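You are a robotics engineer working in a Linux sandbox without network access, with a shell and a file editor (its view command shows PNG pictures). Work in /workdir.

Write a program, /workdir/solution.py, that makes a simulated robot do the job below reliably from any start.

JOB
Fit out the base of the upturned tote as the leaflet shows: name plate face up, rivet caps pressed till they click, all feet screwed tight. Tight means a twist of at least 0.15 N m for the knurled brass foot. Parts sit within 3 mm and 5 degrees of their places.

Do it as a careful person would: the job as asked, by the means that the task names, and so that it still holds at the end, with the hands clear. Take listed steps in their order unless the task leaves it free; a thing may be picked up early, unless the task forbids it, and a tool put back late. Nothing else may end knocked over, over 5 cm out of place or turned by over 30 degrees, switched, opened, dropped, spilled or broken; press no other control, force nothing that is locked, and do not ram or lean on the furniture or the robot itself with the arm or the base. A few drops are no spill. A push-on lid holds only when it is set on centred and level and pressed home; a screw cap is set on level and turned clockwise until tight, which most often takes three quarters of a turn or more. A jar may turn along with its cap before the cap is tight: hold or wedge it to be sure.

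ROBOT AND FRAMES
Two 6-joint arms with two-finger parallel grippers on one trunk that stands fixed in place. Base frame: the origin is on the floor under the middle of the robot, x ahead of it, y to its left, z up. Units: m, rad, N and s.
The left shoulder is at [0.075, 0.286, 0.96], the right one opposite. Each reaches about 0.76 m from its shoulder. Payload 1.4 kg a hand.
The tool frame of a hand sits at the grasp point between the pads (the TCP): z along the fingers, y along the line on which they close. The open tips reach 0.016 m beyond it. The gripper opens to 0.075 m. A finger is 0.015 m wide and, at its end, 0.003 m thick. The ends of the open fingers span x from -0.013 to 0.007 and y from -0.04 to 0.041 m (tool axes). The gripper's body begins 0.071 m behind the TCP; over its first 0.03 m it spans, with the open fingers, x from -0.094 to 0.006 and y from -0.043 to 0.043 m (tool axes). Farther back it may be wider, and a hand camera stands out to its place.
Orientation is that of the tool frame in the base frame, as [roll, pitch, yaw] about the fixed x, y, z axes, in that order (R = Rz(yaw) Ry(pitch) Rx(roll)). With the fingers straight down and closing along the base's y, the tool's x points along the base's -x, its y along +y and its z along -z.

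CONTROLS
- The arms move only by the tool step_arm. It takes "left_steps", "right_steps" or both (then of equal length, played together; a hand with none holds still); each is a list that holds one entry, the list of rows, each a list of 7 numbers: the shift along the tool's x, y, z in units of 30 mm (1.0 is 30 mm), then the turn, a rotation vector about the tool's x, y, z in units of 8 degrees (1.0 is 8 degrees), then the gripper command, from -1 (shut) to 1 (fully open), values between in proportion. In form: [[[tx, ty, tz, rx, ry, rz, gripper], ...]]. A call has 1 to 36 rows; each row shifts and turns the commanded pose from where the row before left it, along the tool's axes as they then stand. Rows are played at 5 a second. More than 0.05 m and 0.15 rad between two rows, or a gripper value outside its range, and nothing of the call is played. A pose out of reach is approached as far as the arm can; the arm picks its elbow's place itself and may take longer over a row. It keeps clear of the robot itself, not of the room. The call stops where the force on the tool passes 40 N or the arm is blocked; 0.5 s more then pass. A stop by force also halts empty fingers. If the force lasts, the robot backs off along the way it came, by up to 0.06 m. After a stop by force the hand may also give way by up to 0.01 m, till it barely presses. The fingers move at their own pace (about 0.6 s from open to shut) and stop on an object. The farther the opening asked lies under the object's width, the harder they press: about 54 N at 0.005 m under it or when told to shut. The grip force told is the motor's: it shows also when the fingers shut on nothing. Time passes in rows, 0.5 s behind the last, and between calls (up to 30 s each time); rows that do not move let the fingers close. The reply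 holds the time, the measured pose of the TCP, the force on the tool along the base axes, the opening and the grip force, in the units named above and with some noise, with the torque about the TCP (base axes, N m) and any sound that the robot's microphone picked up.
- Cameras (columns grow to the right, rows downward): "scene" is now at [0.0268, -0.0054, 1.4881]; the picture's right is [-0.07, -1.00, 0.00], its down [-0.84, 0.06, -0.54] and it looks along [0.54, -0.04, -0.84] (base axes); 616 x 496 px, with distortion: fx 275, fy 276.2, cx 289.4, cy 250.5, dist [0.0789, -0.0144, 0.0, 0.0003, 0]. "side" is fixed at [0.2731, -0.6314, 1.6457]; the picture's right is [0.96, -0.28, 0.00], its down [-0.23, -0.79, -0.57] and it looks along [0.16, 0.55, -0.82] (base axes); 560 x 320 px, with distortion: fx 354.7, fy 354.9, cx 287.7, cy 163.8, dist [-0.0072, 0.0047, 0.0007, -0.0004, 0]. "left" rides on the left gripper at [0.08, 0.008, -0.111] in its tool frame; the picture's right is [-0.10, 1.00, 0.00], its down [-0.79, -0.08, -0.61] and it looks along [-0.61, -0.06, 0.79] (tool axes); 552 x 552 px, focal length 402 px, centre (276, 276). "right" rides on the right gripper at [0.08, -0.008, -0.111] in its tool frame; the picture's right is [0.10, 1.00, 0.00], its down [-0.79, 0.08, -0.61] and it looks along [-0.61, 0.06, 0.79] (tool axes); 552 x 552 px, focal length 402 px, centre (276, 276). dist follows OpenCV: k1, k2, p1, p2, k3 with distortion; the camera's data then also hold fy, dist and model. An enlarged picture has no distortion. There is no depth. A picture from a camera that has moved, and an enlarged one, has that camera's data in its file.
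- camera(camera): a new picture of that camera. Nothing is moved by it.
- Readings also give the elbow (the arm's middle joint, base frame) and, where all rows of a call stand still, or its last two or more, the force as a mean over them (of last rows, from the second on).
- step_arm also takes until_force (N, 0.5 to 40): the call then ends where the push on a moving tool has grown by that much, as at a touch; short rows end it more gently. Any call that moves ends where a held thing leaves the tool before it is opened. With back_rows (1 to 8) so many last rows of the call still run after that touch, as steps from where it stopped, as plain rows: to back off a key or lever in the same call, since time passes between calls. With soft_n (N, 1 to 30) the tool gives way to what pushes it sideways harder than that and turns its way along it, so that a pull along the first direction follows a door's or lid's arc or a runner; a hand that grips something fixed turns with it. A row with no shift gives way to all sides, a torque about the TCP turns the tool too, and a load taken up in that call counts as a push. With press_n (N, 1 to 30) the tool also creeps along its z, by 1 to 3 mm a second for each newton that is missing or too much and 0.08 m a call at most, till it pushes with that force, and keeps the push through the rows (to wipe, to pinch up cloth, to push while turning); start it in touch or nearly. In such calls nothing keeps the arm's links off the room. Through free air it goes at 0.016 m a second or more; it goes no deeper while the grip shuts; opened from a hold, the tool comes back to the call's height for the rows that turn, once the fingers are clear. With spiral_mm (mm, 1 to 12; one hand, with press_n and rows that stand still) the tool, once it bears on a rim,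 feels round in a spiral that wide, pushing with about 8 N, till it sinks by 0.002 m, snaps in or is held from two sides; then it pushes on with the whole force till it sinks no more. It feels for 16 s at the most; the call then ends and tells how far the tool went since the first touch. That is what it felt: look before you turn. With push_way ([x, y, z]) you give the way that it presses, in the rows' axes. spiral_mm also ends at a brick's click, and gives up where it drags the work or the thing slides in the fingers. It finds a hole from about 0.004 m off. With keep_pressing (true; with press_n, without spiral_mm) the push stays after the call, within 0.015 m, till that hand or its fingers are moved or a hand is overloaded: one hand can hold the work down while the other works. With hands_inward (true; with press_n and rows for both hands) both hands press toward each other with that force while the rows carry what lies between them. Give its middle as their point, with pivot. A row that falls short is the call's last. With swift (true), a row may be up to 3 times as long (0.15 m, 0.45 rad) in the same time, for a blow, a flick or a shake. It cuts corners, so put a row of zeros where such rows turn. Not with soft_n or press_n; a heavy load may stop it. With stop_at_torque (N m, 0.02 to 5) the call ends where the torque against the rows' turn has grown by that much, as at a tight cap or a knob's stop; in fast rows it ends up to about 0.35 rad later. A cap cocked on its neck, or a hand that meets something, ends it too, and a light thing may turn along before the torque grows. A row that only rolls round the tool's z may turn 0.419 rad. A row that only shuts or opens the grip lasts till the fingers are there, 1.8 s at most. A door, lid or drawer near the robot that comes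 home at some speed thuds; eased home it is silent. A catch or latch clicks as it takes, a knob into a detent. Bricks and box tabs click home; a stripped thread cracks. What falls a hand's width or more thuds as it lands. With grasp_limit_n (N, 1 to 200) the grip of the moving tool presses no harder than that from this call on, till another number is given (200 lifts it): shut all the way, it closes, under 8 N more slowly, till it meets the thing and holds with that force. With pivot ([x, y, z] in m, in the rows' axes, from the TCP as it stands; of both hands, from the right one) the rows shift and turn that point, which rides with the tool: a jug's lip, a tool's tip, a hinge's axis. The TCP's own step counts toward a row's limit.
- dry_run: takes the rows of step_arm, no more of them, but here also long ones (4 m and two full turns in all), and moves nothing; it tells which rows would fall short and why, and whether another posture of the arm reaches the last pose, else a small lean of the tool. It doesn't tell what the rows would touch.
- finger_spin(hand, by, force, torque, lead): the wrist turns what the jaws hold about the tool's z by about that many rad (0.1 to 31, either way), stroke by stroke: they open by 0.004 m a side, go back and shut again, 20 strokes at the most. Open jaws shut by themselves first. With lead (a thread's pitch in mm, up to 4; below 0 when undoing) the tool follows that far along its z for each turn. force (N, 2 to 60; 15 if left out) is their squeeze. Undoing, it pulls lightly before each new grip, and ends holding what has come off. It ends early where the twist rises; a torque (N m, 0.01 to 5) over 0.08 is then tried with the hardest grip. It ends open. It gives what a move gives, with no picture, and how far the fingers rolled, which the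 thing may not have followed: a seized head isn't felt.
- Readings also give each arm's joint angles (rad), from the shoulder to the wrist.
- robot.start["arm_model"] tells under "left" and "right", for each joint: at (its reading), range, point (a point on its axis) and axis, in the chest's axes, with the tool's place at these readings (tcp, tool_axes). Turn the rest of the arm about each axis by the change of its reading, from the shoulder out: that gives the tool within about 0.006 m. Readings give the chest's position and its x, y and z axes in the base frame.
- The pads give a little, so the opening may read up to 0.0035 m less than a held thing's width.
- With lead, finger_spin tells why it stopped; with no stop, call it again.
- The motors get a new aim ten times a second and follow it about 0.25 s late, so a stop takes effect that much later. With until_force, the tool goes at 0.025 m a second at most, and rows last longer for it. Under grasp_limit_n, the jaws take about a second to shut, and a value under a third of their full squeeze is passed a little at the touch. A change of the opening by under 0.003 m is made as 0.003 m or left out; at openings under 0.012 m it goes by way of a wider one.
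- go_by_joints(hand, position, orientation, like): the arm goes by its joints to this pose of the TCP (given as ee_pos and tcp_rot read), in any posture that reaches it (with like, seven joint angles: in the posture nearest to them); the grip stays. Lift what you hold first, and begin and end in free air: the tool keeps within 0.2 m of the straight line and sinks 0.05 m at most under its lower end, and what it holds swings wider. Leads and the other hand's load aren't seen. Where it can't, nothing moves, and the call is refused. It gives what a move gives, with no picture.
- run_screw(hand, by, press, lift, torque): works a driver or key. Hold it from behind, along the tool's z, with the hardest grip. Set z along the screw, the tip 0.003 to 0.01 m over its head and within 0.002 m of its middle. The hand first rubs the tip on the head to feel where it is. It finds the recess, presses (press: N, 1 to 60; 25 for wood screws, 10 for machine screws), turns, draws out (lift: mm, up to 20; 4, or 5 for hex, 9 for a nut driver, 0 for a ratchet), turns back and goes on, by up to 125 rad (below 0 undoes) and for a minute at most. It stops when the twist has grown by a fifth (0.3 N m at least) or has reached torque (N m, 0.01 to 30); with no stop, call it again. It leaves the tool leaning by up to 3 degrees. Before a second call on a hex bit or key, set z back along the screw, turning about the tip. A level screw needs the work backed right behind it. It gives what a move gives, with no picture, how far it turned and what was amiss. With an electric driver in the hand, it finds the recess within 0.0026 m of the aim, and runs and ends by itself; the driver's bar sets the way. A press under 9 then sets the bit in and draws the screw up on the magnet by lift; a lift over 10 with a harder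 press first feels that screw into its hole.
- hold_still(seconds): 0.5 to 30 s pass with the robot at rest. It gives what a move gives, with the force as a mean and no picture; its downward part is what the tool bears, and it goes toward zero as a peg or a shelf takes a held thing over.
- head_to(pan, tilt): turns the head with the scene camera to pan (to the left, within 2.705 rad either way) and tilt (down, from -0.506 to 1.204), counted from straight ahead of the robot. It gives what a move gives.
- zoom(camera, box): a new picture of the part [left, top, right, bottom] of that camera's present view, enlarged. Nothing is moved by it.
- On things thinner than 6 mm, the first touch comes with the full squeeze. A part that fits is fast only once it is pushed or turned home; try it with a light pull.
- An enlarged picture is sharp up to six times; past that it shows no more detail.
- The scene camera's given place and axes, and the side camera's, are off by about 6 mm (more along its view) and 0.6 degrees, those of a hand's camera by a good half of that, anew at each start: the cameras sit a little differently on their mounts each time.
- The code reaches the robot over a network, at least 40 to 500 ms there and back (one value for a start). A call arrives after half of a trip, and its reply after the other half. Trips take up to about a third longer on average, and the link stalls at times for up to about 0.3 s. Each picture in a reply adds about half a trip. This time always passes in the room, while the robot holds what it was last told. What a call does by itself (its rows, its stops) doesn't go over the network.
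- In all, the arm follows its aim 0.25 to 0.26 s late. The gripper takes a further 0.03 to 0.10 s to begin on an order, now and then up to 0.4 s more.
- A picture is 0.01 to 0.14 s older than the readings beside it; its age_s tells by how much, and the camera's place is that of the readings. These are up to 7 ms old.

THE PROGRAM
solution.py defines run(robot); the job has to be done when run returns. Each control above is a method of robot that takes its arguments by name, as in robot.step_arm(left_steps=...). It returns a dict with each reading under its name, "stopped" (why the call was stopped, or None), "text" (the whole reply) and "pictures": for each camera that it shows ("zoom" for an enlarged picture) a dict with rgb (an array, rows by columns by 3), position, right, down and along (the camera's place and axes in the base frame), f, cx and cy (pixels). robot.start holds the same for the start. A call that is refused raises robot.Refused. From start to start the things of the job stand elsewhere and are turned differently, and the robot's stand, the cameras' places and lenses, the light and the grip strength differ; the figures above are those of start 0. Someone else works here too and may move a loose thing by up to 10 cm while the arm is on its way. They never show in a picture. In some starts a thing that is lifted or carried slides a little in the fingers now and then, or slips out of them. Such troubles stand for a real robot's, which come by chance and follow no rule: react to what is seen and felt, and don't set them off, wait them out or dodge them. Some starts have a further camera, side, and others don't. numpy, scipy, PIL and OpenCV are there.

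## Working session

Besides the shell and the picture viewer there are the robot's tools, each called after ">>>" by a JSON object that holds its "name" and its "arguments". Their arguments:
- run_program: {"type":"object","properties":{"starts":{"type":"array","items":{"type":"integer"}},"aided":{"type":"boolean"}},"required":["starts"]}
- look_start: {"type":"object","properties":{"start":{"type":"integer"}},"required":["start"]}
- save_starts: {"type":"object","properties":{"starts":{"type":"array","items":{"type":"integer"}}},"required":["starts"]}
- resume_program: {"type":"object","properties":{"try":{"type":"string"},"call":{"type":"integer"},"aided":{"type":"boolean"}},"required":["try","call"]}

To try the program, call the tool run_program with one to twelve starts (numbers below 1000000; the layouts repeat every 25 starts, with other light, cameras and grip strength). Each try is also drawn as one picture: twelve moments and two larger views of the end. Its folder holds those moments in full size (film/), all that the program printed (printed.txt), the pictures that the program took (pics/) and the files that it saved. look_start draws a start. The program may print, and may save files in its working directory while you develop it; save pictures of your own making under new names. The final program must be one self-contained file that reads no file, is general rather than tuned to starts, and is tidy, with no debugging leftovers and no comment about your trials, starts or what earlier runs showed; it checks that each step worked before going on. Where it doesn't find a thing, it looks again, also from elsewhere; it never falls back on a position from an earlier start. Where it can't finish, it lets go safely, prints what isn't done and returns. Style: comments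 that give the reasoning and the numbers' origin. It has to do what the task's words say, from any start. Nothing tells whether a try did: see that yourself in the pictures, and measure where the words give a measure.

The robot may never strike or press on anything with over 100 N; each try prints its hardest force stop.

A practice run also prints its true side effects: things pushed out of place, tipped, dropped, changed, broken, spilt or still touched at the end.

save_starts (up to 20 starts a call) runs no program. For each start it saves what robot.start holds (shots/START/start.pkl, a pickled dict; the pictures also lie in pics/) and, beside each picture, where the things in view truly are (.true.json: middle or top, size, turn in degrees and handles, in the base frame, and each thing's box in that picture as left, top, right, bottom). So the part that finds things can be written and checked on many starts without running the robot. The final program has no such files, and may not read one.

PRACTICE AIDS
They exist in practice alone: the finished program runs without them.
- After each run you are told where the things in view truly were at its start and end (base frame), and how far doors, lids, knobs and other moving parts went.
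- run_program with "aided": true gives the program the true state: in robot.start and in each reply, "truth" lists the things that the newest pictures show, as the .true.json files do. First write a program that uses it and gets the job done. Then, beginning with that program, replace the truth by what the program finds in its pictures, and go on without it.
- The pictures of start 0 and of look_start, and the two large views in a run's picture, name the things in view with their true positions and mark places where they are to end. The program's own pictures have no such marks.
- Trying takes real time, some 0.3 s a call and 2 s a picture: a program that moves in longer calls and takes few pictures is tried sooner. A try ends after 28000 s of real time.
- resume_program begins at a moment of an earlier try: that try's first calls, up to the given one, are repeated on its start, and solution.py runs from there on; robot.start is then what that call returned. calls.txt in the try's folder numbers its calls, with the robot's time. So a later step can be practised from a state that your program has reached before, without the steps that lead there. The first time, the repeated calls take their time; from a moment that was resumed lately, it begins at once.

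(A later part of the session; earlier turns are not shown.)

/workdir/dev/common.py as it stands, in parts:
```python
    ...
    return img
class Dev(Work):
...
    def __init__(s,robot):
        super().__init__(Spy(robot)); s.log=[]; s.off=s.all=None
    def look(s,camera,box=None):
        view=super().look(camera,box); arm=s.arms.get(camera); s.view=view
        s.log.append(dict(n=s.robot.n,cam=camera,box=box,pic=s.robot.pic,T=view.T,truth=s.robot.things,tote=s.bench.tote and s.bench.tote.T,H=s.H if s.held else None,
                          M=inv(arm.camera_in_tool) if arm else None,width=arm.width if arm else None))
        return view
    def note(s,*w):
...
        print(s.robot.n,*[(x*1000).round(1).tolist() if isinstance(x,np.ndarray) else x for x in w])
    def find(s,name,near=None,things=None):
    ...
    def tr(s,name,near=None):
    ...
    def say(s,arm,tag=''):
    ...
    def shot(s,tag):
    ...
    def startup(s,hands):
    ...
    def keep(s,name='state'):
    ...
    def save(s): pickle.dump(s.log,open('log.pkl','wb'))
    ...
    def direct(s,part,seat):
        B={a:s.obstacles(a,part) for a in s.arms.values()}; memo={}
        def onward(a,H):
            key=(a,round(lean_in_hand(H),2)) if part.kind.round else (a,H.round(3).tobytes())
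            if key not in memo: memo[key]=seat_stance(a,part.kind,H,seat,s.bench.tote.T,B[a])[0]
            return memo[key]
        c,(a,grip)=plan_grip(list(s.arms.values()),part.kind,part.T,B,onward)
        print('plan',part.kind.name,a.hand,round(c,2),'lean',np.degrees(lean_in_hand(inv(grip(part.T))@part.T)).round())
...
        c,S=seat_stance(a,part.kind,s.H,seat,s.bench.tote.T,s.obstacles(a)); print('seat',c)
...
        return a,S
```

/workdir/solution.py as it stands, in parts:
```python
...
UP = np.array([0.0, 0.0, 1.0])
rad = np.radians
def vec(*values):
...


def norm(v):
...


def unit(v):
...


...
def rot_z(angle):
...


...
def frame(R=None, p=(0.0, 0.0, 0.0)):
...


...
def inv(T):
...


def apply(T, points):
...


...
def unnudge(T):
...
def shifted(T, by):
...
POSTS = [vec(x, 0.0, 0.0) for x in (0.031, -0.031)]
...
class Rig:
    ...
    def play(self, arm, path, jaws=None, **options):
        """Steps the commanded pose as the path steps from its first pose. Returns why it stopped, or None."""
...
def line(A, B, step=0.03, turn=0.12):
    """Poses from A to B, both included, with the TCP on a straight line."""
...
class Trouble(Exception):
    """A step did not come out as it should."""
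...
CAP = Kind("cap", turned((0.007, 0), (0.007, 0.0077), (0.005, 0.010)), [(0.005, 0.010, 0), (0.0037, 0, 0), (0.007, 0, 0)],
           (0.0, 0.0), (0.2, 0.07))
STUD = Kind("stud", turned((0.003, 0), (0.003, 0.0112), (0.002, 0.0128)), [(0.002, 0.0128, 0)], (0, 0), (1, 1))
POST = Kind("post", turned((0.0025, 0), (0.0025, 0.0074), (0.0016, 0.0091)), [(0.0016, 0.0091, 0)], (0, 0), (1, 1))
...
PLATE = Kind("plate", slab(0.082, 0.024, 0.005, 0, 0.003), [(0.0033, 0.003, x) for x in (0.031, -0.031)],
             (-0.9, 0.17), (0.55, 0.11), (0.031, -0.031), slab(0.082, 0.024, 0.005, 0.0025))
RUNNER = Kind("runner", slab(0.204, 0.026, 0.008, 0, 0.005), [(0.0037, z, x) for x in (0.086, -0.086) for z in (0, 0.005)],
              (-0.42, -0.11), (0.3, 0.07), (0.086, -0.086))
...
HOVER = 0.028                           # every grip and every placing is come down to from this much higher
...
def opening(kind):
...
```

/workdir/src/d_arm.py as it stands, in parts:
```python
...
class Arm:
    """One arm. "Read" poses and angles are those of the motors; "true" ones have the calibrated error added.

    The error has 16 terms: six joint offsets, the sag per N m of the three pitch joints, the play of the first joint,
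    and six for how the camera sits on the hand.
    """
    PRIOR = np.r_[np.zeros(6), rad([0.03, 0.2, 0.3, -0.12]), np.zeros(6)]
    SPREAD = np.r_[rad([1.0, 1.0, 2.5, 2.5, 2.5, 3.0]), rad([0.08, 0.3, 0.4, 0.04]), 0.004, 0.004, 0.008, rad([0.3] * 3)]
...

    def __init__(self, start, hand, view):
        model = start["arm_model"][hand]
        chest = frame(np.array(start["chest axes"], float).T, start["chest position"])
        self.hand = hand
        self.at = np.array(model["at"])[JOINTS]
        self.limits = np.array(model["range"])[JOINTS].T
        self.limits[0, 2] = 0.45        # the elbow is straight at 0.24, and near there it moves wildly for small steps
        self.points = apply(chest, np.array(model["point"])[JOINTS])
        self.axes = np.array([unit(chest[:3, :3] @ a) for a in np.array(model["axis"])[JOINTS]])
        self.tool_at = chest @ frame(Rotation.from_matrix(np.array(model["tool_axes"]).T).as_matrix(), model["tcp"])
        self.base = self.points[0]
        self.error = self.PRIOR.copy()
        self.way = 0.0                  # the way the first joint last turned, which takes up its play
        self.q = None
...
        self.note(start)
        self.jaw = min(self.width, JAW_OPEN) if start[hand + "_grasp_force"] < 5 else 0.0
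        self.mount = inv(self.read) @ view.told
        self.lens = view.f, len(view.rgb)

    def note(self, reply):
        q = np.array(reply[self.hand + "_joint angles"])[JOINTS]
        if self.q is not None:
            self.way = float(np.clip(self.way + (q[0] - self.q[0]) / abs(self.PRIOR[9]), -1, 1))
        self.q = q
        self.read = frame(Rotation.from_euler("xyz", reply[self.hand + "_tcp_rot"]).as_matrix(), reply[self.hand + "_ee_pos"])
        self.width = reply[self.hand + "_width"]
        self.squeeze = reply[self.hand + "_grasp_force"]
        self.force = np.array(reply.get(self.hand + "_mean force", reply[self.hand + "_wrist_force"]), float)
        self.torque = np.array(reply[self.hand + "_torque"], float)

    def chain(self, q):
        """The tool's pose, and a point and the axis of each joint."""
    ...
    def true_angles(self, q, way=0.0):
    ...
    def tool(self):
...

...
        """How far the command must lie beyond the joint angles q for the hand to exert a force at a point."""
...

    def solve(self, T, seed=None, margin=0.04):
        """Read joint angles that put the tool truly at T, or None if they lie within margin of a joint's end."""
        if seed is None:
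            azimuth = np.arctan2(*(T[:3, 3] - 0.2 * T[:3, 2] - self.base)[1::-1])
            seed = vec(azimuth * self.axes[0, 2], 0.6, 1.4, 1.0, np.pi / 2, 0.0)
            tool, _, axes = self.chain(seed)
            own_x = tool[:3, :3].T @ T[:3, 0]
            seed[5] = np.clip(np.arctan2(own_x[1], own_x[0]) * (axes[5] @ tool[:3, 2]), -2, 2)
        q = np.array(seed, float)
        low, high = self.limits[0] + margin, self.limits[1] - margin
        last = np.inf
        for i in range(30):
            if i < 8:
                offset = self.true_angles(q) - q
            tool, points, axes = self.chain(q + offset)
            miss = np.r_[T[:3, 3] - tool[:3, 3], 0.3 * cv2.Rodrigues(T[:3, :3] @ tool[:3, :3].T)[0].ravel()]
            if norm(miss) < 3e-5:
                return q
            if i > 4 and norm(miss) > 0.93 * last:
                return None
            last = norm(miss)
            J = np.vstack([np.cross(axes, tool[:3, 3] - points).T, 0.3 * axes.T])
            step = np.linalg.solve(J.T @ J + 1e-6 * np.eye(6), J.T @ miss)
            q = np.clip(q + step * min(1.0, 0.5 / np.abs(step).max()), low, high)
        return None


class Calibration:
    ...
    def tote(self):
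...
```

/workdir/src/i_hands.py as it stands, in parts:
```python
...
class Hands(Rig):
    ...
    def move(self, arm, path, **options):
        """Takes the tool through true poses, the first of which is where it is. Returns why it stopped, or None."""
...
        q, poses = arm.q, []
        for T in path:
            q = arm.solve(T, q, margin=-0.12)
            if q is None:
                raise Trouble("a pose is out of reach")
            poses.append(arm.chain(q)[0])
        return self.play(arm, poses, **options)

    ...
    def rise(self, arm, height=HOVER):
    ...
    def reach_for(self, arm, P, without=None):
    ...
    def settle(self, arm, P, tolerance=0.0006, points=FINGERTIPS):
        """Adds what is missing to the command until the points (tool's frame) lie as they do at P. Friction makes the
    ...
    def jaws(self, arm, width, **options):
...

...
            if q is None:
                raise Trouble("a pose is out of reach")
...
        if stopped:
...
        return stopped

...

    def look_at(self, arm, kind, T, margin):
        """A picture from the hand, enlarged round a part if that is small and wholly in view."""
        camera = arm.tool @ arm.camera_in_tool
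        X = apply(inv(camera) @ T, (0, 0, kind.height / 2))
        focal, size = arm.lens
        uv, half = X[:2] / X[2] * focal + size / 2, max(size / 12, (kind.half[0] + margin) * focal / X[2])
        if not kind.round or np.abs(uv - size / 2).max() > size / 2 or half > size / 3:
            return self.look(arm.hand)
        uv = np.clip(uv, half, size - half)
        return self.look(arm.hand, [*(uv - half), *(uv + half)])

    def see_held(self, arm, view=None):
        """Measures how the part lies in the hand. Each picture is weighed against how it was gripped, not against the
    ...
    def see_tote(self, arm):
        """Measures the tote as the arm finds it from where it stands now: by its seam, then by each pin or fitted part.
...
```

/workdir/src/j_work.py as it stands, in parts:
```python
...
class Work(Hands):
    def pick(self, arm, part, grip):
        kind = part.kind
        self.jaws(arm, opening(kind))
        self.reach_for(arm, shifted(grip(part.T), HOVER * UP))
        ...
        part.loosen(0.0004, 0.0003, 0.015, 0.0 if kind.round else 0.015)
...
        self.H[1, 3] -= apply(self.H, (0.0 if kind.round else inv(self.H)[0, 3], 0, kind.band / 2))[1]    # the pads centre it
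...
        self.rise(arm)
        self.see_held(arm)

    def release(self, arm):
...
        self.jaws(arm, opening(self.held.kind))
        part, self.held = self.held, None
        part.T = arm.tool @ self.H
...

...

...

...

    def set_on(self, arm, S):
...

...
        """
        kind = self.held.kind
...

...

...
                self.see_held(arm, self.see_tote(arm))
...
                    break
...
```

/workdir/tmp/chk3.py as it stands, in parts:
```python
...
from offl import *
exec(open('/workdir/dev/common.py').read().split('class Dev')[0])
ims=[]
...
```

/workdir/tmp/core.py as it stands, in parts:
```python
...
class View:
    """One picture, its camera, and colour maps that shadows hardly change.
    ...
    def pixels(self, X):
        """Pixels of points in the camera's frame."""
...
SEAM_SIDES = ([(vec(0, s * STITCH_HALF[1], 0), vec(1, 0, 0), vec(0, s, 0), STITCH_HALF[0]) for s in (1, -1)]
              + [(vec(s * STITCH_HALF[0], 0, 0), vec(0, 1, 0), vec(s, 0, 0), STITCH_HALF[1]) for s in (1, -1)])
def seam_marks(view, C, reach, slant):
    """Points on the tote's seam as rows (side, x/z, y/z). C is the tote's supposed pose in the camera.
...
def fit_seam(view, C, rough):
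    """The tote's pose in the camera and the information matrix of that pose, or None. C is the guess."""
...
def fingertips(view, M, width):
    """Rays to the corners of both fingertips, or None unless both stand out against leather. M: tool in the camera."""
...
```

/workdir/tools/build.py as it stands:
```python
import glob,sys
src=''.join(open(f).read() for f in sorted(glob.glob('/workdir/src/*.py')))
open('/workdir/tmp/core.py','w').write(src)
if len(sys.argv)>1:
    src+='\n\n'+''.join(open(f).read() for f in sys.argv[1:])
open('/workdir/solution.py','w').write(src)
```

```bash
cd /workdir && python3 - <<'EOF'
p='src/d_arm.py'; s=open(p).read()
s=s.replace("""        self.q = None
        self.note(start)""","""        self.q = None
        self.command = None             # joint angles asked of it while it bears on something
        self.note(start)""")
s=s.replace("""    def __init__(self, start, hand, view):""","""    STIFFNESS = vec(80, 80, 75, 11, 10, 10)     # N m/rad, from the force readings against the lag of each joint

    def __init__(self, start, hand, view):""").replace("rad([0.3] * 3)]\n\n    STIFF","rad([0.3] * 3)]\n    STIFF")
s=s.replace("""    def solve(self, T, seed=None""","""    def give(self, q, point, force, torque=(0, 0, 0)):
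        \"\"\"How far the command must lie beyond the joint angles q for the hand to exert a force at a point.\"\"\"
        _, points, axes = self.chain(self.true_angles(q))
        return (np.cross(axes, point - points) @ force + axes @ torque) / self.STIFFNESS

    def solve(self, T, seed=None""")
open(p,'w').write(s)

p='src/i_hands.py'; s=open(p).read()
a=s.index('    def press('); b=s.index('    def look_at(')
s=s[:a]+'''    def bear(self, arm, steps, **options):
        """Plays steps (tool pose, downward force on the held part). The soft joints would turn a plain push downward
        into a slide sideways, so each joint is told just what it will give under that force. Ease off afterwards."""
        path = [arm.chain(arm.q if arm.command is None else arm.command)[0]]
        for P, force in steps:
            q = arm.solve(P, arm.q, margin=-0.12)
            if q is None:
                raise Trouble("a pose is out of reach")
            arm.command = q + arm.give(q, (P @ self.H)[:3, 3], -force * UP)
            path += line(path[-1], arm.chain(arm.command)[0], 0.015, 0.1)[1:]
        stopped = self.play(arm, path, **options)
        if stopped:
            arm.command = None          # a stop sets the command back to where the arm is
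        return stopped

    def ease_off(self, arm):
        if arm.command is not None:
            self.bear(arm, [(arm.tool, 0.0)])
            arm.command = None

'''+s[b:]
s=s.replace("""        q, poses = arm.q, []
""","""        self.ease_off(arm)
        q, poses = arm.q, []
""")
open(p,'w').write(s)

p='src/j_work.py'; s=open(p).read()
s=s.replace("""        self.held, self.H = part, inv(arm.tool) @ part.T
        self.H[1, 3] -= apply(self.H, (0.0 if kind.round else inv(self.H)[0, 3], 0, kind.band / 2))[1]    # the pads centre it
""","""        self.H = inv(arm.tool) @ part.T
        self.H[1, 3] -= apply(self.H, (0.0 if kind.round else inv(self.H)[0, 3], 0, kind.band / 2))[1]    # the pads centre it
        self.held, part.T = part, self.H
""")
s=s.replace("""        self.jaws(arm, opening(self.held.kind))
        part,""","""        self.ease_off(arm)
        self.jaws(arm, opening(self.held.kind))
        part,""")
a=s.index('    def set_on('); b=s.index('    def note(')
s=s[:a]+'''    def holes(self, arm, S):
        """Where the held part's holes are on the tote: sideways from their places at S, and over the leather."""
        holes = self.held.kind.holes or [np.zeros(3)]
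        return apply(inv(self.bench.tote.T) @ arm.tool @ self.H, holes) - apply(S, holes) * (1, 1, 0)

    def pose_for(self, S, aims, height):
        """The tool's pose that puts the held part's holes at aims from their places at S, at that height."""
        turn = 0.0 if len(aims) == 1 else (aims[0] - aims[1]) @ S[:2, 1] / (2 * self.held.kind.holes[0][0])
        return self.bench.tote.T @ frame(rot_z(turn) @ S[:3, :3], (*(S[:2, 3] + aims.mean(0)), height)) @ inv(self.H)

    def set_on(self, arm, S):
        """Lets the held part down on its pins toward S, its pose on the tote.

        Friction scatters the hand by 0.7 mm, and the camera may misjudge the part by 2 mm along its line of sight, while
        a pin's tip finds a hole from 1.4 mm. So the part is dabbed down lightly, each time at the likeliest place left.
        """
        kind = self.held.kind
        tips = (POST if kind in (PLATE, CAP) else STUD).height
        points = apply(self.H, kind.holes or [np.zeros(3)])
        self.reach_for(arm, shifted(self.bench.tote.T @ S @ inv(self.H), HOVER * UP))
        view = self.see_tote(arm)
        self.see_held(arm, view)
        sight = self.bench.tote.T[:3, :2].T @ unit(apply(arm.tool, self.H[:3, 3]) - view.T[:3, 3])
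        draw = np.random.default_rng(0).normal
        places = draw(size=(500, 1, 1)) * 0.0022 * sight + draw(size=(500, 1, 2)) * 0.0005
        places = places + draw(size=(500, len(points), 1)) * 0.0005 * S[:2, 1]

        def finds(misses):
            return 0.9 / (1 + (np.linalg.norm(misses, axis=-1) / 0.0014) ** 4)

        chance, overlap = np.ones(len(places)), finds(places[:, None] - places).prod(2)
        for _ in range(14):
            aims = places[np.argmax(overlap @ chance)]
            for _ in range(2):
                self.settle(arm, self.pose_for(S, aims, tips + 0.0035), 0.0008, points)
                self.see_held(arm, self.see_tote(arm))
                if np.linalg.norm(self.holes(arm, S)[:, :2] - aims, axis=1).max() < 0.0013:
                    break
            self.note("aim", aims, "over", self.holes(arm, S))
            touch = self.pose_for(S, aims, tips - 0.0005)
            self.bear(arm, [(shifted(touch, 0.002 * UP), 0), (touch, 0), (touch, 2.5), (touch, 5), (touch, 5)])
            self.see_held(arm, self.see_tote(arm))
            holes = self.holes(arm, S)
            self.note("dab", holes)
            caught = holes[:, 2] < tips - 0.0022
            if caught.all():
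                return
            found = finds(holes[:, :2] - places)
            chance *= np.where(caught, found, 1 - found).prod(1)
            self.rise(arm, tips + 0.005 - holes[:, 2].min())
        raise Trouble(f"the {kind.name} does not go on")

    def sink(self, arm, S, force):
        """Bears on the part, which is on its pins, till it sinks no more."""
        for _ in range(4):
            holes = self.holes(arm, S)
            self.bear(arm, [(self.pose_for(S, holes[:, :2], max(holes[:, 2].mean() - 0.002, S[2, 3])), force)] * 2)
            self.note("sink", self.holes(arm, S))
            if holes[:, 2].mean() - self.holes(arm, S)[:, 2].mean() < 0.0005:
                return

'''+s[b:]
open(p,'w').write(s)
p='dev/common.py'; s=open(p).read()
s=s.replace("m=s.set_on(a,S); s.say(a,'set'); s.shot('set'); print(s.tr(part.kind.name,s.held.T[:3,3]))","s.set_on(a,S); s.sink(a,S,4); s.see_held(a,s.see_tote(a)); s.note('sunk',s.holes(a,S)); s.say(a,'set'); s.shot('set'); print(s.tr(part.kind.name,a.tool[:3,3]))")
s=s.replace("s.note('H change',unnudge(inv(inv(grip(part.T))@part.T)@s.H) if not part.kind.round else s.H[:3,3])","s.note('gripped',part.T[:3,3],'seen',s.H[:3,3])")
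s=s.replace("    def note(s,*w): print(","    def note(s,*w):\n        if w[0] in ('tote','held') and not s.verbose: return\n        if w[0]=='dab': w=w+(s.tr(s.held.kind.name,(s.view.T@inv(s.view.stance[0].camera_in_tool))[:3,3]) or [0]*4)[1:4] if isinstance(s.tr(s.held.kind.name),tuple) else w\n        print(")
s=s.replace("class Dev(Work):\n","class Dev(Work):\n    verbose=False\n")
open(p,'w').write(s)
EOF
cat > dev/t6.py <<'EOF'
def run(robot):
    s=Dev(robot)
    try:
        s.startup(['left','right'])
        b=s.bench
        a,S=s.direct(b.loose[0],np.eye(4)); s.release(a); s.rise(a); b.fitted.append((PLATE,np.eye(4))); s.see_tote(a); s.shot('plate'); print(s.tr('plate')); s.keep('plate')
        for post in POSTS:
            part=next(p for p in b.loose if p.kind is CAP and p.tilt<0.1)
            a,S=s.direct(part,frame(p=post+(0,0,0.003)))
            s.keep(f'oncap{len(b.fitted)}')
            s.jaws(a,0,grasp_limit_n=200)
            for f in (8,12,16,20,24,28,32):
                h=s.holes(a,S); s.bear(a,[(s.pose_for(S,h[:,:2],h[0,2]),f)]*3); c='click' in s.reply['text']
                s.say(a,f'press {f}'); s.see_held(a,s.see_tote(a)); s.shot('press'); s.note('rel',s.holes(a,S),(a.command-a.q) if a.command is not None else None); print(s.tr('cap',a.tool[:3,3]))
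                if c: break
            s.release(a); s.rise(a); b.fitted.append((CAP,S)); s.see_tote(a); s.shot('cap'); print(s.tr('cap',apply(b.tote.T,post))); s.keep(f'cap{len(b.fitted)}')
        for y in sorted((0.037,-0.037),key=lambda y:-apply(b.tote.T,(0,y,0))[0]):
            part=next(p for p in b.loose if p.kind is RUNNER)
            a,S=s.direct(part,frame(p=(0,y,0))); s.release(a); s.rise(a); b.fitted.append((RUNNER,frame(p=(0,y,0)))); s.see_tote(a); s.shot('runner'); print(s.tr('runner',apply(b.tote.T,(0,y,0)))); s.keep(f'runner{len(b.fitted)}')
    finally: s.save()
EOF
python3 tools/build.py dev/common.py dev/t6.py && python3 -c "import ast;ast.parse(open('solution.py').read())"
```

```text
(no output)
```

>>> {"name": "run_program", "arguments": {"starts": [0,6], "aided": true}}

```text
start 0: the program crashed; ended at 326 s after 236 calls; force stops 0; side effects: none; picture: runs/027_start0/film.png
truly, at the start (base frame, m): upturned tote bag middle [0.546, -0.061, 0.818], turned 11.0 degrees; leather runner middle [0.5, 0.167, 0.759], turned -93.0 degrees; leather runner middle [0.566, 0.164, 0.759], turned -93.0 degrees; brass name plate middle [0.539, -0.335, 0.758], turned -93.0 degrees; rivet cap middle [0.503, -0.25, 0.754], turned -39.0 degrees; rivet cap middle [0.497, -0.442, 0.754], turned 101.0 degrees; knurled brass foot middle [0.303, 0.128, 0.748], turned -172.0 degrees; knurled brass foot middle [0.333, -0.077, 0.757], turned 146.0 degrees; knurled brass foot middle [0.313, -0.142, 0.752], turned -161.0 degrees; knurled brass foot middle [0.475, -0.211, 0.757], turned 61.0 degrees; tote job board middle [0.476, -0.087, 0.748], turned -93.0 degrees
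truly, at the end (base frame, m): upturned tote bag middle [0.546, -0.061, 0.818], turned 11.0 degrees; leather runner middle [0.5, 0.167, 0.759], turned -93.0 degrees; leather runner middle [0.566, 0.164, 0.759], turned -93.0 degrees; brass name plate middle [0.547, -0.061, 0.875], turned -169.0 degrees; rivet cap middle [0.577, -0.055, 0.883], turned 18.0 degrees; rivet cap middle [0.516, -0.067, 0.883], turned 145.0 degrees; knurled brass foot middle [0.303, 0.128, 0.748], turned -172.0 degrees; knurled brass foot middle [0.333, -0.077, 0.757], turned 146.0 degrees; knurled brass foot middle [0.313, -0.142, 0.752], turned -162.0 degrees; knurled brass foot middle [0.475, -0.211, 0.757], turned 61.0 degrees; tote job board middle [0.476, -0.087, 0.748], turned -93.0 degrees
30.6, -0.2, 8.5], 136.0, 0, 'bag', [0.546, -0.061, 0.818], 11.0, 0)
209 press 16 281.6 [ 0.5081 -0.0592  0.8923] z [-0.064  0.365 -0.929] yaw -79.2 F [-0.55 -0.21 15.91] T [0.05 0.1  0.01] w 0.0126 54.2 []
211 rel [[-2.3, -1.2, 3.7]] [1.1, 96.1, 52.9, 24.5, 161.4, -3.7]
('cap', [-30.6, -0.2, 8.5], 136.0, 0, 'bag', [0.546, -0.061, 0.818], 11.0, 0)
212 press 20 283.6 [ 0.5077 -0.0598  0.8911] z [-0.067  0.36  -0.93 ] yaw -79.1 F [-1.53 -0.88 19.83] T [0.05 0.04 0.02] w 0.0126 53.9 []
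214 rel [[-2.5, -1.4, 3.6]] [-0.5, 116.9, 70.7, 25.1, 201.3, -1.0]
('cap', [-30.6, -0.2, 8.5], 136.0, 0, 'bag', [0.546, -0.061, 0.818], 11.0, 0)
215 press 24 285.6 [ 0.5065 -0.0605  0.8886] z [-0.068  0.358 -0.931] yaw -79.2 F [ 1.35 -0.09 24.62] T [-0.03  0.11 -0.01] w 0.0126 54.2 []
217 rel [[-2.7, -1.4, 3.5]] [1.3, 146.7, 68.2, 40.6, 243.2, -2.1]
('cap', [-30.6, -0.2, 8.5], 136.0, 0, 'bag', [0.546, -0.061, 0.818], 11.0, 0)
218 press 28 287.6 [ 0.5053 -0.0609  0.8841] z [-0.072  0.355 -0.932] yaw -79.1 F [ 0.37 -0.55 27.13] T [0.11 0.06 0.02] w 0.0126 54.0 []
220 rel [[-3.2, -1.3, 2.0]] [-1.0, 169.3, 75.7, 50.3, 280.4, -3.0]
('cap', [-30.6, -0.2, 8.5], 135.0, 0, 'bag', [0.546, -0.061, 0.818], 11.0, 0)
221 press 32 289.6 [ 0.5051 -0.0614  0.8816] z [-0.071  0.353 -0.933] yaw -79.2 F [-0.78 -0.38 30.68] T [ 0.1   0.04 -0.01] w 0.0126 54.3 []
223 rel [[-2.7, -1.2, 2.5]] [-0.8, 190.4, 101.7, 45.3, 320.2, -1.7]
('cap', [-30.6, -0.2, 8.5], 135.0, 0, 'bag', [0.546, -0.061, 0.818], 11.0, 0)
('cap', [-30.6, -0.2, 8.5], 134.0, 0, 'bag', [0.546, -0.061, 0.818], 11.0, 0)
kept cap3 at call 227
plan runner left 2.23 lean -25.0
Traceback (most recent call last):
  File "solution.py", line 1378, in run
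    a,S=s.direct(part,frame(p=(0,y,0))); s.release(a); s.rise(a); b.fitted.append((RUNNER,frame(p=(0,y,0)))); s.see_tote(a); s.shot('runner'); print(s.tr('runner',apply(b.tote.T,(0,y,0)))); s.keep(f'runner{len(b.fitted)}')
        ~~~~~~~~^^^^^^^^^^^^^^^^^^^^^^^
  File "solution.py", line 1356, in direct
    s.pick(a,part,grip); s.say(a,'picked'); s.shot('held'); s.note('gripped',part.T[:3,3],'seen',s.H[:3,3])
    ~~~~~~^^^^^^^^^^^^^
  File "solution.py", line 1145, in pick
    raise Trouble(f"the {kind.name} is not where it was")
<run_path>.Trouble: the runner is not where it was

start 6: the program crashed; ended at 261 s after 191 calls; force stops 0; side effects: ft cap1 is still touched; picture: runs/027_start6/film.png
truly, at the start (base frame, m): upturned tote bag middle [0.422, -0.066, 0.818], turned -95.0 degrees; leather runner middle [0.438, 0.208, 0.759], turned -95.0 degrees; leather runner middle [0.504, 0.203, 0.759], turned -95.0 degrees; brass name plate middle [0.458, -0.295, 0.758], turned -95.0 degrees; rivet cap middle [0.277, -0.255, 0.754], turned 58.0 degrees; rivet cap middle [0.373, -0.359, 0.754], turned 152.0 degrees; knurled brass foot middle [0.3, 0.144, 0.757], turned -100.0 degrees; knurled brass foot middle [0.293, 0.272, 0.757], turned 9.0 degrees; knurled brass foot middle [0.549, -0.019, 0.757], turned 49.0 degrees; knurled brass foot middle [0.288, -0.364, 0.757], turned -153.0 degrees; tote job board middle [0.404, -0.045, 0.748], turned -95.0 degrees
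truly, at the end (base frame, m): upturned tote bag middle [0.422, -0.066, 0.818], turned -95.0 degrees; leather runner middle [0.438, 0.208, 0.759], turned -95.0 degrees; leather runner middle [0.503, 0.203, 0.759], turned -95.0 degrees; brass name plate middle [0.422, -0.067, 0.875], turned -95.0 degrees; rivet cap middle [0.42, -0.097, 0.884], turned 129.0 degrees; rivet cap middle [0.37, -0.358, 0.779], turned 152.0 degrees; knurled brass foot middle [0.3, 0.144, 0.757], turned -100.0 degrees; knurled brass foot middle [0.293, 0.272, 0.757], turned 9.0 degrees; knurled brass foot middle [0.549, -0.019, 0.757], turned 49.0 degrees; knurled brass foot middle [0.288, -0.364, 0.757], turned -153.0 degrees; tote job board middle [0.404, -0.045, 0.748], turned -95.0 degrees
3.5]] [1.2, 79.1, 36.6, -36.7, 47.8, 4.9]
('cap', [31.1, 0.7, 8.5], 224.0, 0, 'bag', [0.422, -0.066, 0.818], -95.0, 0)
161 press 20 230.6 [ 0.4123 -0.0904  0.8929] z [ 0.006  0.001 -1.   ] yaw -14.8 F [ 2.16  0.86 19.27] T [-0.05  0.08  0.03] w 0.0126 33.3 []
163 rel [[0.7, 0.3, 3.6]] [3.2, 102.1, 47.9, -48.7, 62.2, 5.1]
('cap', [31.1, 0.7, 8.5], 224.0, 0, 'bag', [0.422, -0.066, 0.818], -95.0, 0)
164 press 24 232.3 [ 0.4129 -0.091   0.8886] z [ 0.001 -0.006 -1.   ] yaw -15.0 F [-0.31  0.16 21.23] T [-0.09  0.03  0.06] w 0.0126 33.4 []
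166 rel [[0.4, -0.3, 3.5]] [1.8, 105.9, 71.3, -63.6, 72.0, 3.8]
('cap', [31.1, 0.7, 8.5], 223.0, 0, 'bag', [0.422, -0.066, 0.818], -95.0, 0)
167 press 28 234.5 [ 0.4071 -0.091   0.8858] z [ 0.154 -0.018 -0.988] yaw -14.8 F [ 3.03  1.33 28.62] T [-0.38  0.42  0.06] w 0.0126 34.0 []
169 rel [[0.2, -1.0, 4.3]] [5.3, 131.2, 87.4, 5.2, 53.7, 1.0]
('cap', [31.1, 0.7, 8.5], 223.0, 0, 'bag', [0.422, -0.066, 0.818], -95.0, 0)
170 press 32 236.3 [ 0.4065 -0.0916  0.8826] z [ 0.151 -0.023 -0.988] yaw -14.8 F [ 0.46 -0.03 30.7 ] T [-0.37  0.26  0.01] w 0.0126 33.2 []
172 rel [[0.5, -0.7, 3.8]] [3.4, 151.8, 97.1, 7.6, 49.4, -1.6]
('cap', [31.1, 0.7, 8.5], 223.0, 0, 'bag', [0.422, -0.066, 0.818], -95.0, 0)
('cap', [31.1, 0.7, 9.5], 224.0, 0, 'bag', [0.422, -0.066, 0.818], -95.0, 0)
kept cap2 at call 176
plan cap right 0.05 lean 5.0
191 picked 260.3 [ 0.3709 -0.3519  0.7937] z [-0.042 -0.078 -0.996] yaw -110.2 F [-3.6  0.1 -0.6] T [-0.01 -0.06 -0.04] w 0.0129 35.1 []
191 gripped [0.6, 0.0, 18.0] seen [0.3, 0.2, 17.9]
seat inf
Traceback (most recent call last):
  File "solution.py", line 1368, in run
    a,S=s.direct(part,frame(p=post+(0,0,0.003)))
        ~~~~~~~~^^^^^^^^^^^^^^^^^^^^^^^^^^^^^^^^
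  File "solution.py", line 1358, in direct
    s.set_on(a,S); s.sink(a,S,4); s.see_held(a,s.see_tote(a)); s.note('sunk',s.holes(a,S)); s.say(a,'set'); s.shot('set'); print(s.tr(part.kind.name,a.tool[:3,3]))
    ~~~~~~~~^^^^^
  File "solution.py", line 1198, in set_on
    self.reach_for(arm, shifted(self.bench.tote.T @ S @ inv(self.H), HOVER * UP))
                                ~~~~~~~~~~~~~~~~~~^~~
ValueError: matmul: Input operand 1 does not have enough dimensions (has 0, gufunc core with signature (n?,k),(k,m?)->(n?,m?) requires 1)
```

```bash
cd /workdir && cut -c1-260 runs/027_start0/printed.txt
```

```text
no seam
no seam
no seam
no seam
left 43 [-1.21 -1.68 -0.53  7.54  1.98 -2.74 -0.12  0.44  0.47 -0.15] [ 2.7  6.9 21.4] [-0.12  0.74  0.57] place [ 0.5343 -0.0545  0.1927] 0
right 76 [ 1.06  0.05 -1.31  0.92  0.39 -1.22  0.03  0.18  0.31 -0.04] [-0.2 -0.1 -2. ] [ 0.2   0.02 -0.17] place [ 0.5423 -0.053   0.205 ] 2
49 off [-0.0045  0.0009  0.      0.      0.      0.013 ]
kept state at call 49
plan plate right 0.5 lean 30.0
67 picked 132.0 [ 0.5344 -0.3327  0.7946] z [ 0.001  0.491 -0.871] yaw 88.2 F [ 3.4  0.1 -2.8] T [ 0.02 -0.03 -0.04] w 0.0229 32.6 []
67 gripped [5.8, -0.0, 14.5] seen [5.1, 0.1, 14.5]
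seat 0.4002892056667959
84 aim [[-0.2, 0.0], [-0.2, 0.0]] over [[0.1, 0.0, 12.9], [0.1, 0.2, 13.2]]
86 dab [[-2.5, -0.5, 2.2], [-2.5, -0.5, 1.3]] [-0.2, -1.0, 2.5] -180.0 1
87 sink [[-2.2, -0.8, 2.2], [-2.2, -0.8, 2.1]]
88 sunk [[-2.2, -0.5, 2.1], [-2.2, -0.4, 2.0]]
88 set 157.6 [ 0.5339 -0.0544  0.8904] z [ 0.479  0.107 -0.871] yaw 12.0 F [6.4 4.1 5.3] T [-0.12  0.08 -0.04] w 0.0229 32.8 []
('plate', [-0.2, -1.0, 2.5], -180.0, 0, 'bag', [0.546, -0.061, 0.818], 11.0, 0)
('plate', [1.0, -0.2, 0.5], -180.0, 0, 'bag', [0.546, -0.061, 0.818], 11.0, 0)
kept plate at call 92
plan cap right 0.61 lean 35.0
113 picked 187.2 [ 0.4933 -0.2369  0.7897] z [ 0.49  -0.292 -0.821] yaw -30.2 F [-0.3 -0.8 -1.5] T [ 0.03 -0.07  0.01] w 0.0126 32.7 []
113 gripped [7.7, -0.0, 17.7] seen [7.5, 0.1, 17.3]
seat 0.29084487837178824
123 aim [[-0.3, -0.1]] over [[-0.6, 0.2, 12.3]]
126 dab [[-1.3, -0.2, 6.0]] [31.6, -0.0, 9.5] 3.0 2
127 sink [[-1.0, -0.1, 6.0]]
129 sunk [[-1.2, -0.3, 6.2]]
129 set 203.3 [ 0.5645 -0.049   0.8967] z [ 0.534  0.207 -0.819] yaw 20.8 F [2.5 1.1 4.9] T [-0.03  0.06  0.03] w 0.0126 32.6 []
('cap', [31.6, -0.0, 9.5], 3.0, 1, 'bag', [0.546, -0.061, 0.818], 11.0, 0)
kept oncap1 at call 129
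131 press 8 206.4 [ 0.5638 -0.0489  0.8953] z [ 0.53   0.207 -0.822] yaw 20.9 F [-3.53 -1.82  6.06] T [ 0.03 -0.12  0.02] w 0.0126 54.1 []
133 rel [[-1.4, -0.2, 5.5]] [-1.9, 59.5, 24.2, 86.9, -2.7, 1.3]
('cap', [31.6, -0.0, 9.5], 3.0, 1, 'bag', [0.546, -0.061, 0.818], 11.0, 0)
134 press 12 208.4 [ 0.5629 -0.0483  0.8938] z [ 0.527  0.206 -0.824] yaw 20.9 F [-0.03 -0.26 11.01] T [-0.02 -0.01  0.01] w 0.0126 54.2 []
136 rel [[-2.2, 0.0, 4.9]] [-3.4, 86.2, 43.0, 121.5, -5.1, 1.8]
('cap', [31.6, -0.0, 8.5], 3.0, 1, 'bag', [0.546, -0.061, 0.818], 11.0, 0)
137 press 16 210.4 [ 0.5618 -0.0494  0.8911] z [ 0.522  0.202 -0.828] yaw 20.8 F [-0.02  0.3  14.34] T [ 0.05 -0.01  0.04] w 0.0126 53.8 ['heard: snap']
139 rel [[-2.4, -0.4, 3.2]] [-1.2, 113.8, 58.2, 158.5, -7.7, 1.8]
('cap', [31.6, -0.0, 8.5], 3.0, 0, 'bag', [0.546, -0.061, 0.818], 11.0, 0)
140 press 20 212.4 [ 0.5614 -0.0497  0.8895] z [ 0.519  0.201 -0.831] yaw 20.8 F [-3.51 -1.6  18.43] T [ 0.04 -0.14  0.02] w 0.0125 54.2 []
142 rel [[-2.4, -0.7, 3.1]] [0.8, 135.5, 87.6, 187.7, -6.9, -0.9]
('cap', [31.6, -0.0, 8.5], 4.0, 0, 'bag', [0.546, -0.061, 0.818], 11.0, 0)
143 press 24 214.3 [ 0.5598 -0.0501  0.8864] z [ 0.514  0.197 -0.835] yaw 20.8 F [ 0.37  0.04 23.1 ] T [ 0.04 -0.11 -0.02] w 0.0125 54.2 []
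145 rel [[-4.7, -0.8, 2.1]] [-0.9, 166.0, 97.2, 224.1, -8.3, -2.0]
('cap', [31.6, -0.0, 8.5], 4.0, 0, 'bag', [0.546, -0.061, 0.818], 11.0, 0)
146 press 28 216.3 [ 0.5585 -0.0508  0.88  ] z [ 0.506  0.196 -0.84 ] yaw 21.0 F [ 0.91  0.5  26.45] T [ 0.03 -0.15 -0.03] w 0.0125 53.7 []
148 rel [[-6.4, -0.9, -4.4]] [1.1, 183.9, 115.7, 259.8, -7.6, -1.4]
('cap', [31.6, -0.0, 7.5], 5.0, 0, 'bag', [0.546, -0.061, 0.818], 11.0, 0)
149 press 32 218.5 [ 0.5584 -0.0513  0.8777] z [ 0.511  0.198 -0.836] yaw 21.0 F [ 1.97  1.63 32.96] T [ 0.05 -0.17 -0.02] w 0.0125 53.7 []
151 rel [[-6.1, -1.0, -5.8]] [0.7, 217.3, 136.7, 295.4, -11.5, 1.3]
('cap', [31.6, -0.0, 7.5], 6.0, 0, 'bag', [0.546, -0.061, 0.818], 11.0, 0)
('cap', [31.6, -0.0, 8.5], 7.0, 0, 'bag', [0.546, -0.061, 0.818], 11.0, 0)
kept cap2 at call 155
plan cap right 0.25 lean -20.0
173 picked 249.8 [ 0.4956 -0.4393  0.7904] z [ 0.217  0.266 -0.939] yaw -130.1 F [-0.9  1.7 -1.5] T [-0.02 -0.06 -0.01] w 0.013 32.1 []
173 gripped [-6.3, 0.0, 16.9] seen [-6.3, 0.0, 16.9]
seat 0.28027073887354703
182 aim [[-0.0, -0.0]] over [[-0.2, 0.1, 11.8]]
185 dab [[0.6, 0.0, 9.8]] [-28.2, 1.4, 13.5] 138.0 0
195 aim [[-0.3, 0.2]] over [[-0.8, -0.3, 9.8]]
198 dab [[-2.7, -1.4, 3.7]] [-30.6, -0.2, 8.5] 137.0 0
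199 sink [[-2.5, -1.2, 4.2]]
201 sunk [[-2.6, -1.2, 4.2]]
201 set 274.6 [ 0.5083 -0.0583  0.8961] z [-0.065  0.374 -0.925] yaw -79.2 F [7.6 0.8 7.8] T [-0.01  0.08  0.03] w 0.013 32.2 []
('cap', [-30.6, -0.2, 8.5], 136.0, 0, 'bag', [0.546, -0.061, 0.818], 11.0, 0)
kept oncap2 at call 201
203 press 8 277.6 [ 0.5083 -0.0586  0.8945] z [-0.066  0.369 -0.927] yaw -79.2 F [-2.33 -1.08  8.7 ] T [ 0.01 -0.01  0.06] w 0.0126 54.0 []
205 rel [[-2.3, -1.2, 3.7]] [0.4, 48.1, 25.4, 14.0, 81.4, -4.0]
('cap', [-30.6, -0.2, 8.5], 136.0, 0, 'bag', [0.546, -0.061, 0.818], 11.0, 0)
206 press 12 279.6 [ 0.5079 -0.059   0.8934] z [-0.065  0.367 -0.928] yaw -79.2 F [-3.88 -1.2  11.02] T [ 0.05  0.05 -0.03] w 0.0126 53.8 []
208 rel [[-2.6, -1.5, 3.7]] [1.2, 70.5, 38.7, 18.6, 123.5, -1.4]
('cap', [-30.6, -0.2, 8.5], 136.0, 0, 'bag', [0.546, -0.061, 0.818], 11.0, 0)
209 press 16 281.6 [ 0.5081 -0.0592  0.8923] z [-0.064  0.365 -0.929] yaw -79.2 F [-0.55 -0.21 15.91] T [0.05 0.1  0.01] w 0.0126 54.2 []
211 rel [[-2.3, -1.2, 3.7]] [1.1, 96.1, 52.9, 24.5, 161.4, -3.7]
('cap', [-30.6, -0.2, 8.5], 136.0, 0, 'bag', [0.546, -0.061, 0.818], 11.0, 0)
212 press 20 283.6 [ 0.5077 -0.0598  0.8911] z [-0.067  0.36  -0.93 ] yaw -79.1 F [-1.53 -0.88 19.83] T [0.05 0.04 0.02] w 0.0126 53.9 []
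214 rel [[-2.5, -1.4, 3.6]] [-0.5, 116.9, 70.7, 25.1, 201.3, -1.0]
('cap', [-30.6, -0.2, 8.5], 136.0, 0, 'bag', [0.546, -0.061, 0.818], 11.0, 0)
215 press 24 285.6 [ 0.5065 -0.0605  0.8886] z [-0.068  0.358 -0.931] yaw -79.2 F [ 1.35 -0.09 24.62] T [-0.03  0.11 -0.01] w 0.0126 54.2 []
217 rel [[-2.7, -1.4, 3.5]] [1.3, 146.7, 68.2, 40.6, 243.2, -2.1]
('cap', [-30.6, -0.2, 8.5], 136.0, 0, 'bag', [0.546, -0.061, 0.818], 11.0, 0)
218 press 28 287.6 [ 0.5053 -0.0609  0.8841] z [-0.072  0.355 -0.932] yaw -79.1 F [ 0.37 -0.55 27.13] T [0.11 0.06 0.02] w 0.0126 54.0 []
220 rel [[-3.2, -1.3, 2.0]] [-1.0, 169.3, 75.7, 50.3, 280.4, -3.0]
('cap', [-30.6, -0.2, 8.5], 135.0, 0, 'bag', [0.546, -0.061, 0.818], 11.0, 0)
221 press 32 289.6 [ 0.5051 -0.0614  0.8816] z [-0.071  0.353 -0.933] yaw -79.2 F [-0.78 -0.38 30.68] T [ 0.1   0.04 -0.01] w 0.0126 54.3 []
223 rel [[-2.7, -1.2, 2.5]] [-0.8, 190.4, 101.7, 45.3, 320.2, -1.7]
('cap', [-30.6, -0.2, 8.5], 135.0, 0, 'bag', [0.546, -0.061, 0.818], 11.0, 0)
('cap', [-30.6, -0.2, 8.5], 134.0, 0, 'bag', [0.546, -0.061, 0.818], 11.0, 0)
kept cap3 at call 227
plan runner left 2.23 lean -25.0
Traceback (most recent call last):
  File "solution.py", line 1378, in run
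    a,S=s.direct(part,frame(p=(0,y,0))); s.release(a); s.rise(a); b.fitted.append((RUNNER,frame(p=(0,y,0)))); s.see_tote(a); s.shot('runner'); print(s.tr('runner',apply(b.tote.T,(0,y,0)))); s.keep(f'runner{len(b.fitted)}')
        ~~~~~~~~^^^^^^^^^^^^^^^^^^^^^^^
  File "solution.py", line 1356, in direct
    s.pick(a,part,grip); s.say(a,'picked'); s.shot('held'); s.note('gripped',part.T[:3,3],'seen',s.H[:3,3])
    ~~~~~~^^^^^^^^^^^^^
  File "solution.py", line 1145, in pick
    raise Trouble(f"the {kind.name} is not where it was")
<run_path>.Trouble: the runner is not where it was
```

```bash
cd /workdir && cut -c1-220 runs/027_start6/printed.txt | head -50; head -3 runs/027_start0/calls.txt; grep -n -i -e heard -e snap -e click runs/027_start*/calls.txt | head
```

```text
no seam
left 88 [-1.06 -0.79 -0.3   4.17  0.08 -1.42  0.07  0.23  0.29 -0.17] [ 0.9 -0.8  3.3] [ 0.01 -0.26 -0.09] place [ 0.4115 -0.0607 -1.6374] 1
right 175 [ 1.99  0.09 -0.99  0.73  1.74 -1.66  0.03  0.14  0.49 -0.12] [ 1.4 -3.4  1.3] [-0.05  0.07  0.14] place [ 0.4149 -0.0578 -1.6284] 3
48 off [-0.0088 -0.0043  0.      0.      0.      0.0297]
kept state at call 48
plan plate right 0.17 lean 5.0
76 picked 141.7 [ 0.454  -0.2874  0.796 ] z [-0.007  0.086 -0.996] yaw 86.3 F [ 0.5  0.  -1.6] T [-0.02 -0.05  0.03] w 0.0228 39.7 []
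76 gripped [2.5, -0.0, 15.5] seen [3.2, 0.2, 15.9]
seat 0.11041561216852012
84 aim [[0.2, -0.0], [0.2, -0.0]] over [[-0.8, -0.3, 13.5], [-0.8, -0.7, 13.3]]
86 dab [[-1.3, -0.3, 9.0], [-1.3, -0.8, 9.6]] [-2.1, 0.8, 9.5] 1.0 0
95 aim [[1.1, 0.1], [1.1, -0.1]] over [[2.3, 0.4, 10.6], [2.3, 0.1, 10.8]]
97 dab [[2.4, 0.2, 9.1], [2.4, 0.3, 9.7]] [1.9, 1.2, 9.5] 0.0 0
106 aim [[0.6, -0.1], [0.6, -0.0]] over [[0.8, -0.8, 10.6], [0.8, -0.8, 10.9]]
108 dab [[2.0, -1.0, 0.6], [2.1, -1.2, 1.5]] [1.0, 0.1, 1.5] 0.0 1
109 sink [[1.9, -0.7, 0.6], [1.9, -0.9, 1.2]]
110 sunk [[1.8, -1.0, 0.4], [1.8, -1.1, 1.3]]
110 set 174.8 [ 0.4142 -0.0578  0.8908] z [-0.008  0.059 -0.998] yaw 86.9 F [1.8 1.3 5.9] T [ 0.07 -0.04  0.04] w 0.0228 39.2 []
('plate', [1.0, 0.1, 1.5], 0.0, 0, 'bag', [0.422, -0.066, 0.818], -95.0, 0)
('plate', [1.0, 0.1, 0.5], 0.0, 0, 'bag', [0.422, -0.066, 0.818], -95.0, 0)
kept plate at call 114
plan cap right 0.0 lean -0.0
132 picked 203.2 [ 0.275  -0.2487  0.7968] z [-0.003  0.002 -1.   ] yaw -99.8 F [ 1.2  0.8 -3. ] T [-0.01 -0.01  0.04] w 0.0129 34.8 []
132 gripped [-0.1, -0.0, 17.8] seen [-1.1, 0.2, 17.4]
seat 0.0008826755617654709
144 aim [[0.0, -0.0]] over [[0.1, -0.4, 12.0]]
147 dab [[1.0, 0.2, 5.2]] [31.1, 0.7, 9.5] 225.0 1
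148 sink [[0.9, 0.1, 5.0]]
150 sunk [[1.1, -0.0, 5.3]]
150 set 222.7 [ 0.412  -0.0903  0.8969] z [-0.001  0.002 -1.   ] yaw -14.7 F [1.7 1.4 6.2] T [-0.04  0.01  0.02] w 0.0126 33.5 []
('cap', [32.1, 0.8, 9.5], 225.0, 1, 'bag', [0.422, -0.066, 0.818], -95.0, 0)
kept oncap1 at call 150
152 press 8 225.5 [ 0.4122 -0.0904  0.896 ] z [-0.001  0.001 -1.   ] yaw -14.8 F [0.11 0.03 8.05] T [-0.03  0.04  0.  ] w 0.0126 32.5 []
154 rel [[0.8, -0.1, 4.9]] [-0.3, 42.0, 16.5, -16.1, 23.9, 3.3]
('cap', [32.1, 0.8, 9.5], 224.0, 1, 'bag', [0.422, -0.066, 0.818], -95.0, 0)
155 press 12 227.2 [ 0.4119 -0.0902  0.8954] z [ 0.001  0.001 -1.   ] yaw -14.7 F [ 2.25  1.38 12.89] T [-0.1   0.03  0.02] w 0.0126 33.7 []
157 rel [[0.8, 0.0, 4.8]] [1.9, 64.4, 21.3, -22.6, 35.0, 3.8]
('cap', [32.1, 0.8, 8.5], 224.0, 1, 'bag', [0.422, -0.066, 0.818], -95.0, 0)
158 press 16 228.9 [ 0.4126 -0.0903  0.8935] z [ 0.001 -0.001 -1.   ] yaw -14.8 F [-3.63 -1.41 13.95] T [-0.04  0.   -0.02] w 0.0126 32.8 ['heard: snap']
160 rel [[0.4, 0.4, 3.5]] [1.2, 79.1, 36.6, -36.7, 47.8, 4.9]
('cap', [31.1, 0.7, 8.5], 224.0, 0, 'bag', [0.422, -0.066, 0.818], -95.0, 0)
161 press 20 230.6 [ 0.4123 -0.0904  0.8929] z [ 0.006  0.001 -1.   ] yaw -14.8 F [ 2.16  0.86 19.27] T [-0.05  0.08  0.03] w 0.0126 33.3 []
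163 rel [[0.7, 0.3, 3.6]] [3.2, 102.1, 47.9, -48.7, 62.2, 5.1]
('cap', [31.1, 0.7, 8.5], 224.0, 0, 'bag', [0.422, -0.066, 0.818], -95.0, 0)
164 press 24 232.3 [ 0.4129 -0.091   0.8886] z [ 0.001 -0.006 -1.   ] yaw -15.0 F [-0.31  0.16 21.23] T [-0.09  0.03  0.06] w 0.0126 33.4 []
166 rel [[0.4, -0.3, 3.5]] [1.8, 105.9, 71.3, -63.6, 72.0, 3.8]
('cap', [31.1, 0.7, 8.5], 223.0, 0, 'bag', [0.422, -0.066, 0.818], -95.0, 0)
167 press 28 234.5 [ 0.4071 -0.091   0.8858] z [ 0.154 -0.018 -0.988] yaw -14.8 F [ 3.03  1.33 28.62] T [-0.38  0.42  0.06] w 0.0126 34.0 []
169 rel [[0.2, -1.0, 4.3]] [5.3, 131.2, 87.4, 5.2, 53.7, 1.0]
('cap', [31.1, 0.7, 8.5], 223.0, 0, 'bag', [0.422, -0.066, 0.818], -95.0, 0)
1 5.1 s step_arm
2 7.7 s step_arm
3 7.9 s camera
```

```bash
cd /workdir && cat > tmp/chk4.py <<'EOF'
import sys; sys.path.insert(0,'/workdir/tmp')
from offl import *
L=pickle.load(open(f'/workdir/runs/{sys.argv[1]}/log.pkl','rb'))
ims=[]
for l in [l for l in L if l['cam']==sys.argv[2]][:8]:
    v=View(l['pic']); v.T=l['T']; C=inv(v.T)@l['tote']
    img=np.ascontiguousarray(v.rgb[...,::-1])
    m=seam_marks(v,C,0.03,0.2); r=fit_seam(v,C,True)
    print(l['n'],np.bincount(m[:,0].astype(int),minlength=4),r and (r[2],unnudge(inv(C)@r[0])*1000),np.percentile(v.blue,[5,25]),fingertips(v,l['M'],l['width']) is not None)
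    for CC,col in ((C,(255,0,0)),(r and r[0],(0,255,0))):
      if CC is not None:
        for mid,al,out,half in SEAM_SIDES:
          for p in v.pixels(apply(CC,mid+np.linspace(-half,half,30)[:,None]*al)): cv2.circle(img,tuple(np.clip(p,-1e3,1e3).astype(int)),1,col,-1)
    ims.append(cv2.resize(img,(440,440)))
ims+=[ims[0]*0]*(8-len(ims))
cv2.imwrite('tmp/a.png',np.vstack([np.hstack(ims[:4]),np.hstack(ims[4:])]))
EOF
python3 tmp/chk4.py 027_start0 left
```

```text
7 [2 0 0 6] None [-0.66  -0.297] False
10 [24  0 12  0] (array([ True, False,  True, False]), array([  8.326,   6.366,  -4.048, -36.596, -32.084,  22.124])) [-0.732 -0.324] False
13 [9 0 0 0] None [-0.657 -0.295] False
16 [31  0  4  9] (array([ True, False,  True,  True]), array([-19.006,  -8.696,  16.824, -22.605,  18.304, -22.267])) [-0.702 -0.327] False
19 [30 24  4 17] (array([ True,  True,  True,  True]), array([12.3  ,  9.379, 10.237, 11.879,  4.665, -4.185])) [-0.762 -0.37 ] False
22 [22 23  0  0] (array([ True,  True, False, False]), array([ -0.149,  21.844,  11.531, -13.798,  -0.515,   8.916])) [-0.772 -0.354] False
25 [ 1 25  0  0] (array([ True,  True, False, False]), array([-0.14 , 30.967, 22.755, 15.526, -3.573,  4.288])) [-0.737 -0.14 ] False
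236 [0 0 0 0] None [-0.376 -0.275] False
```

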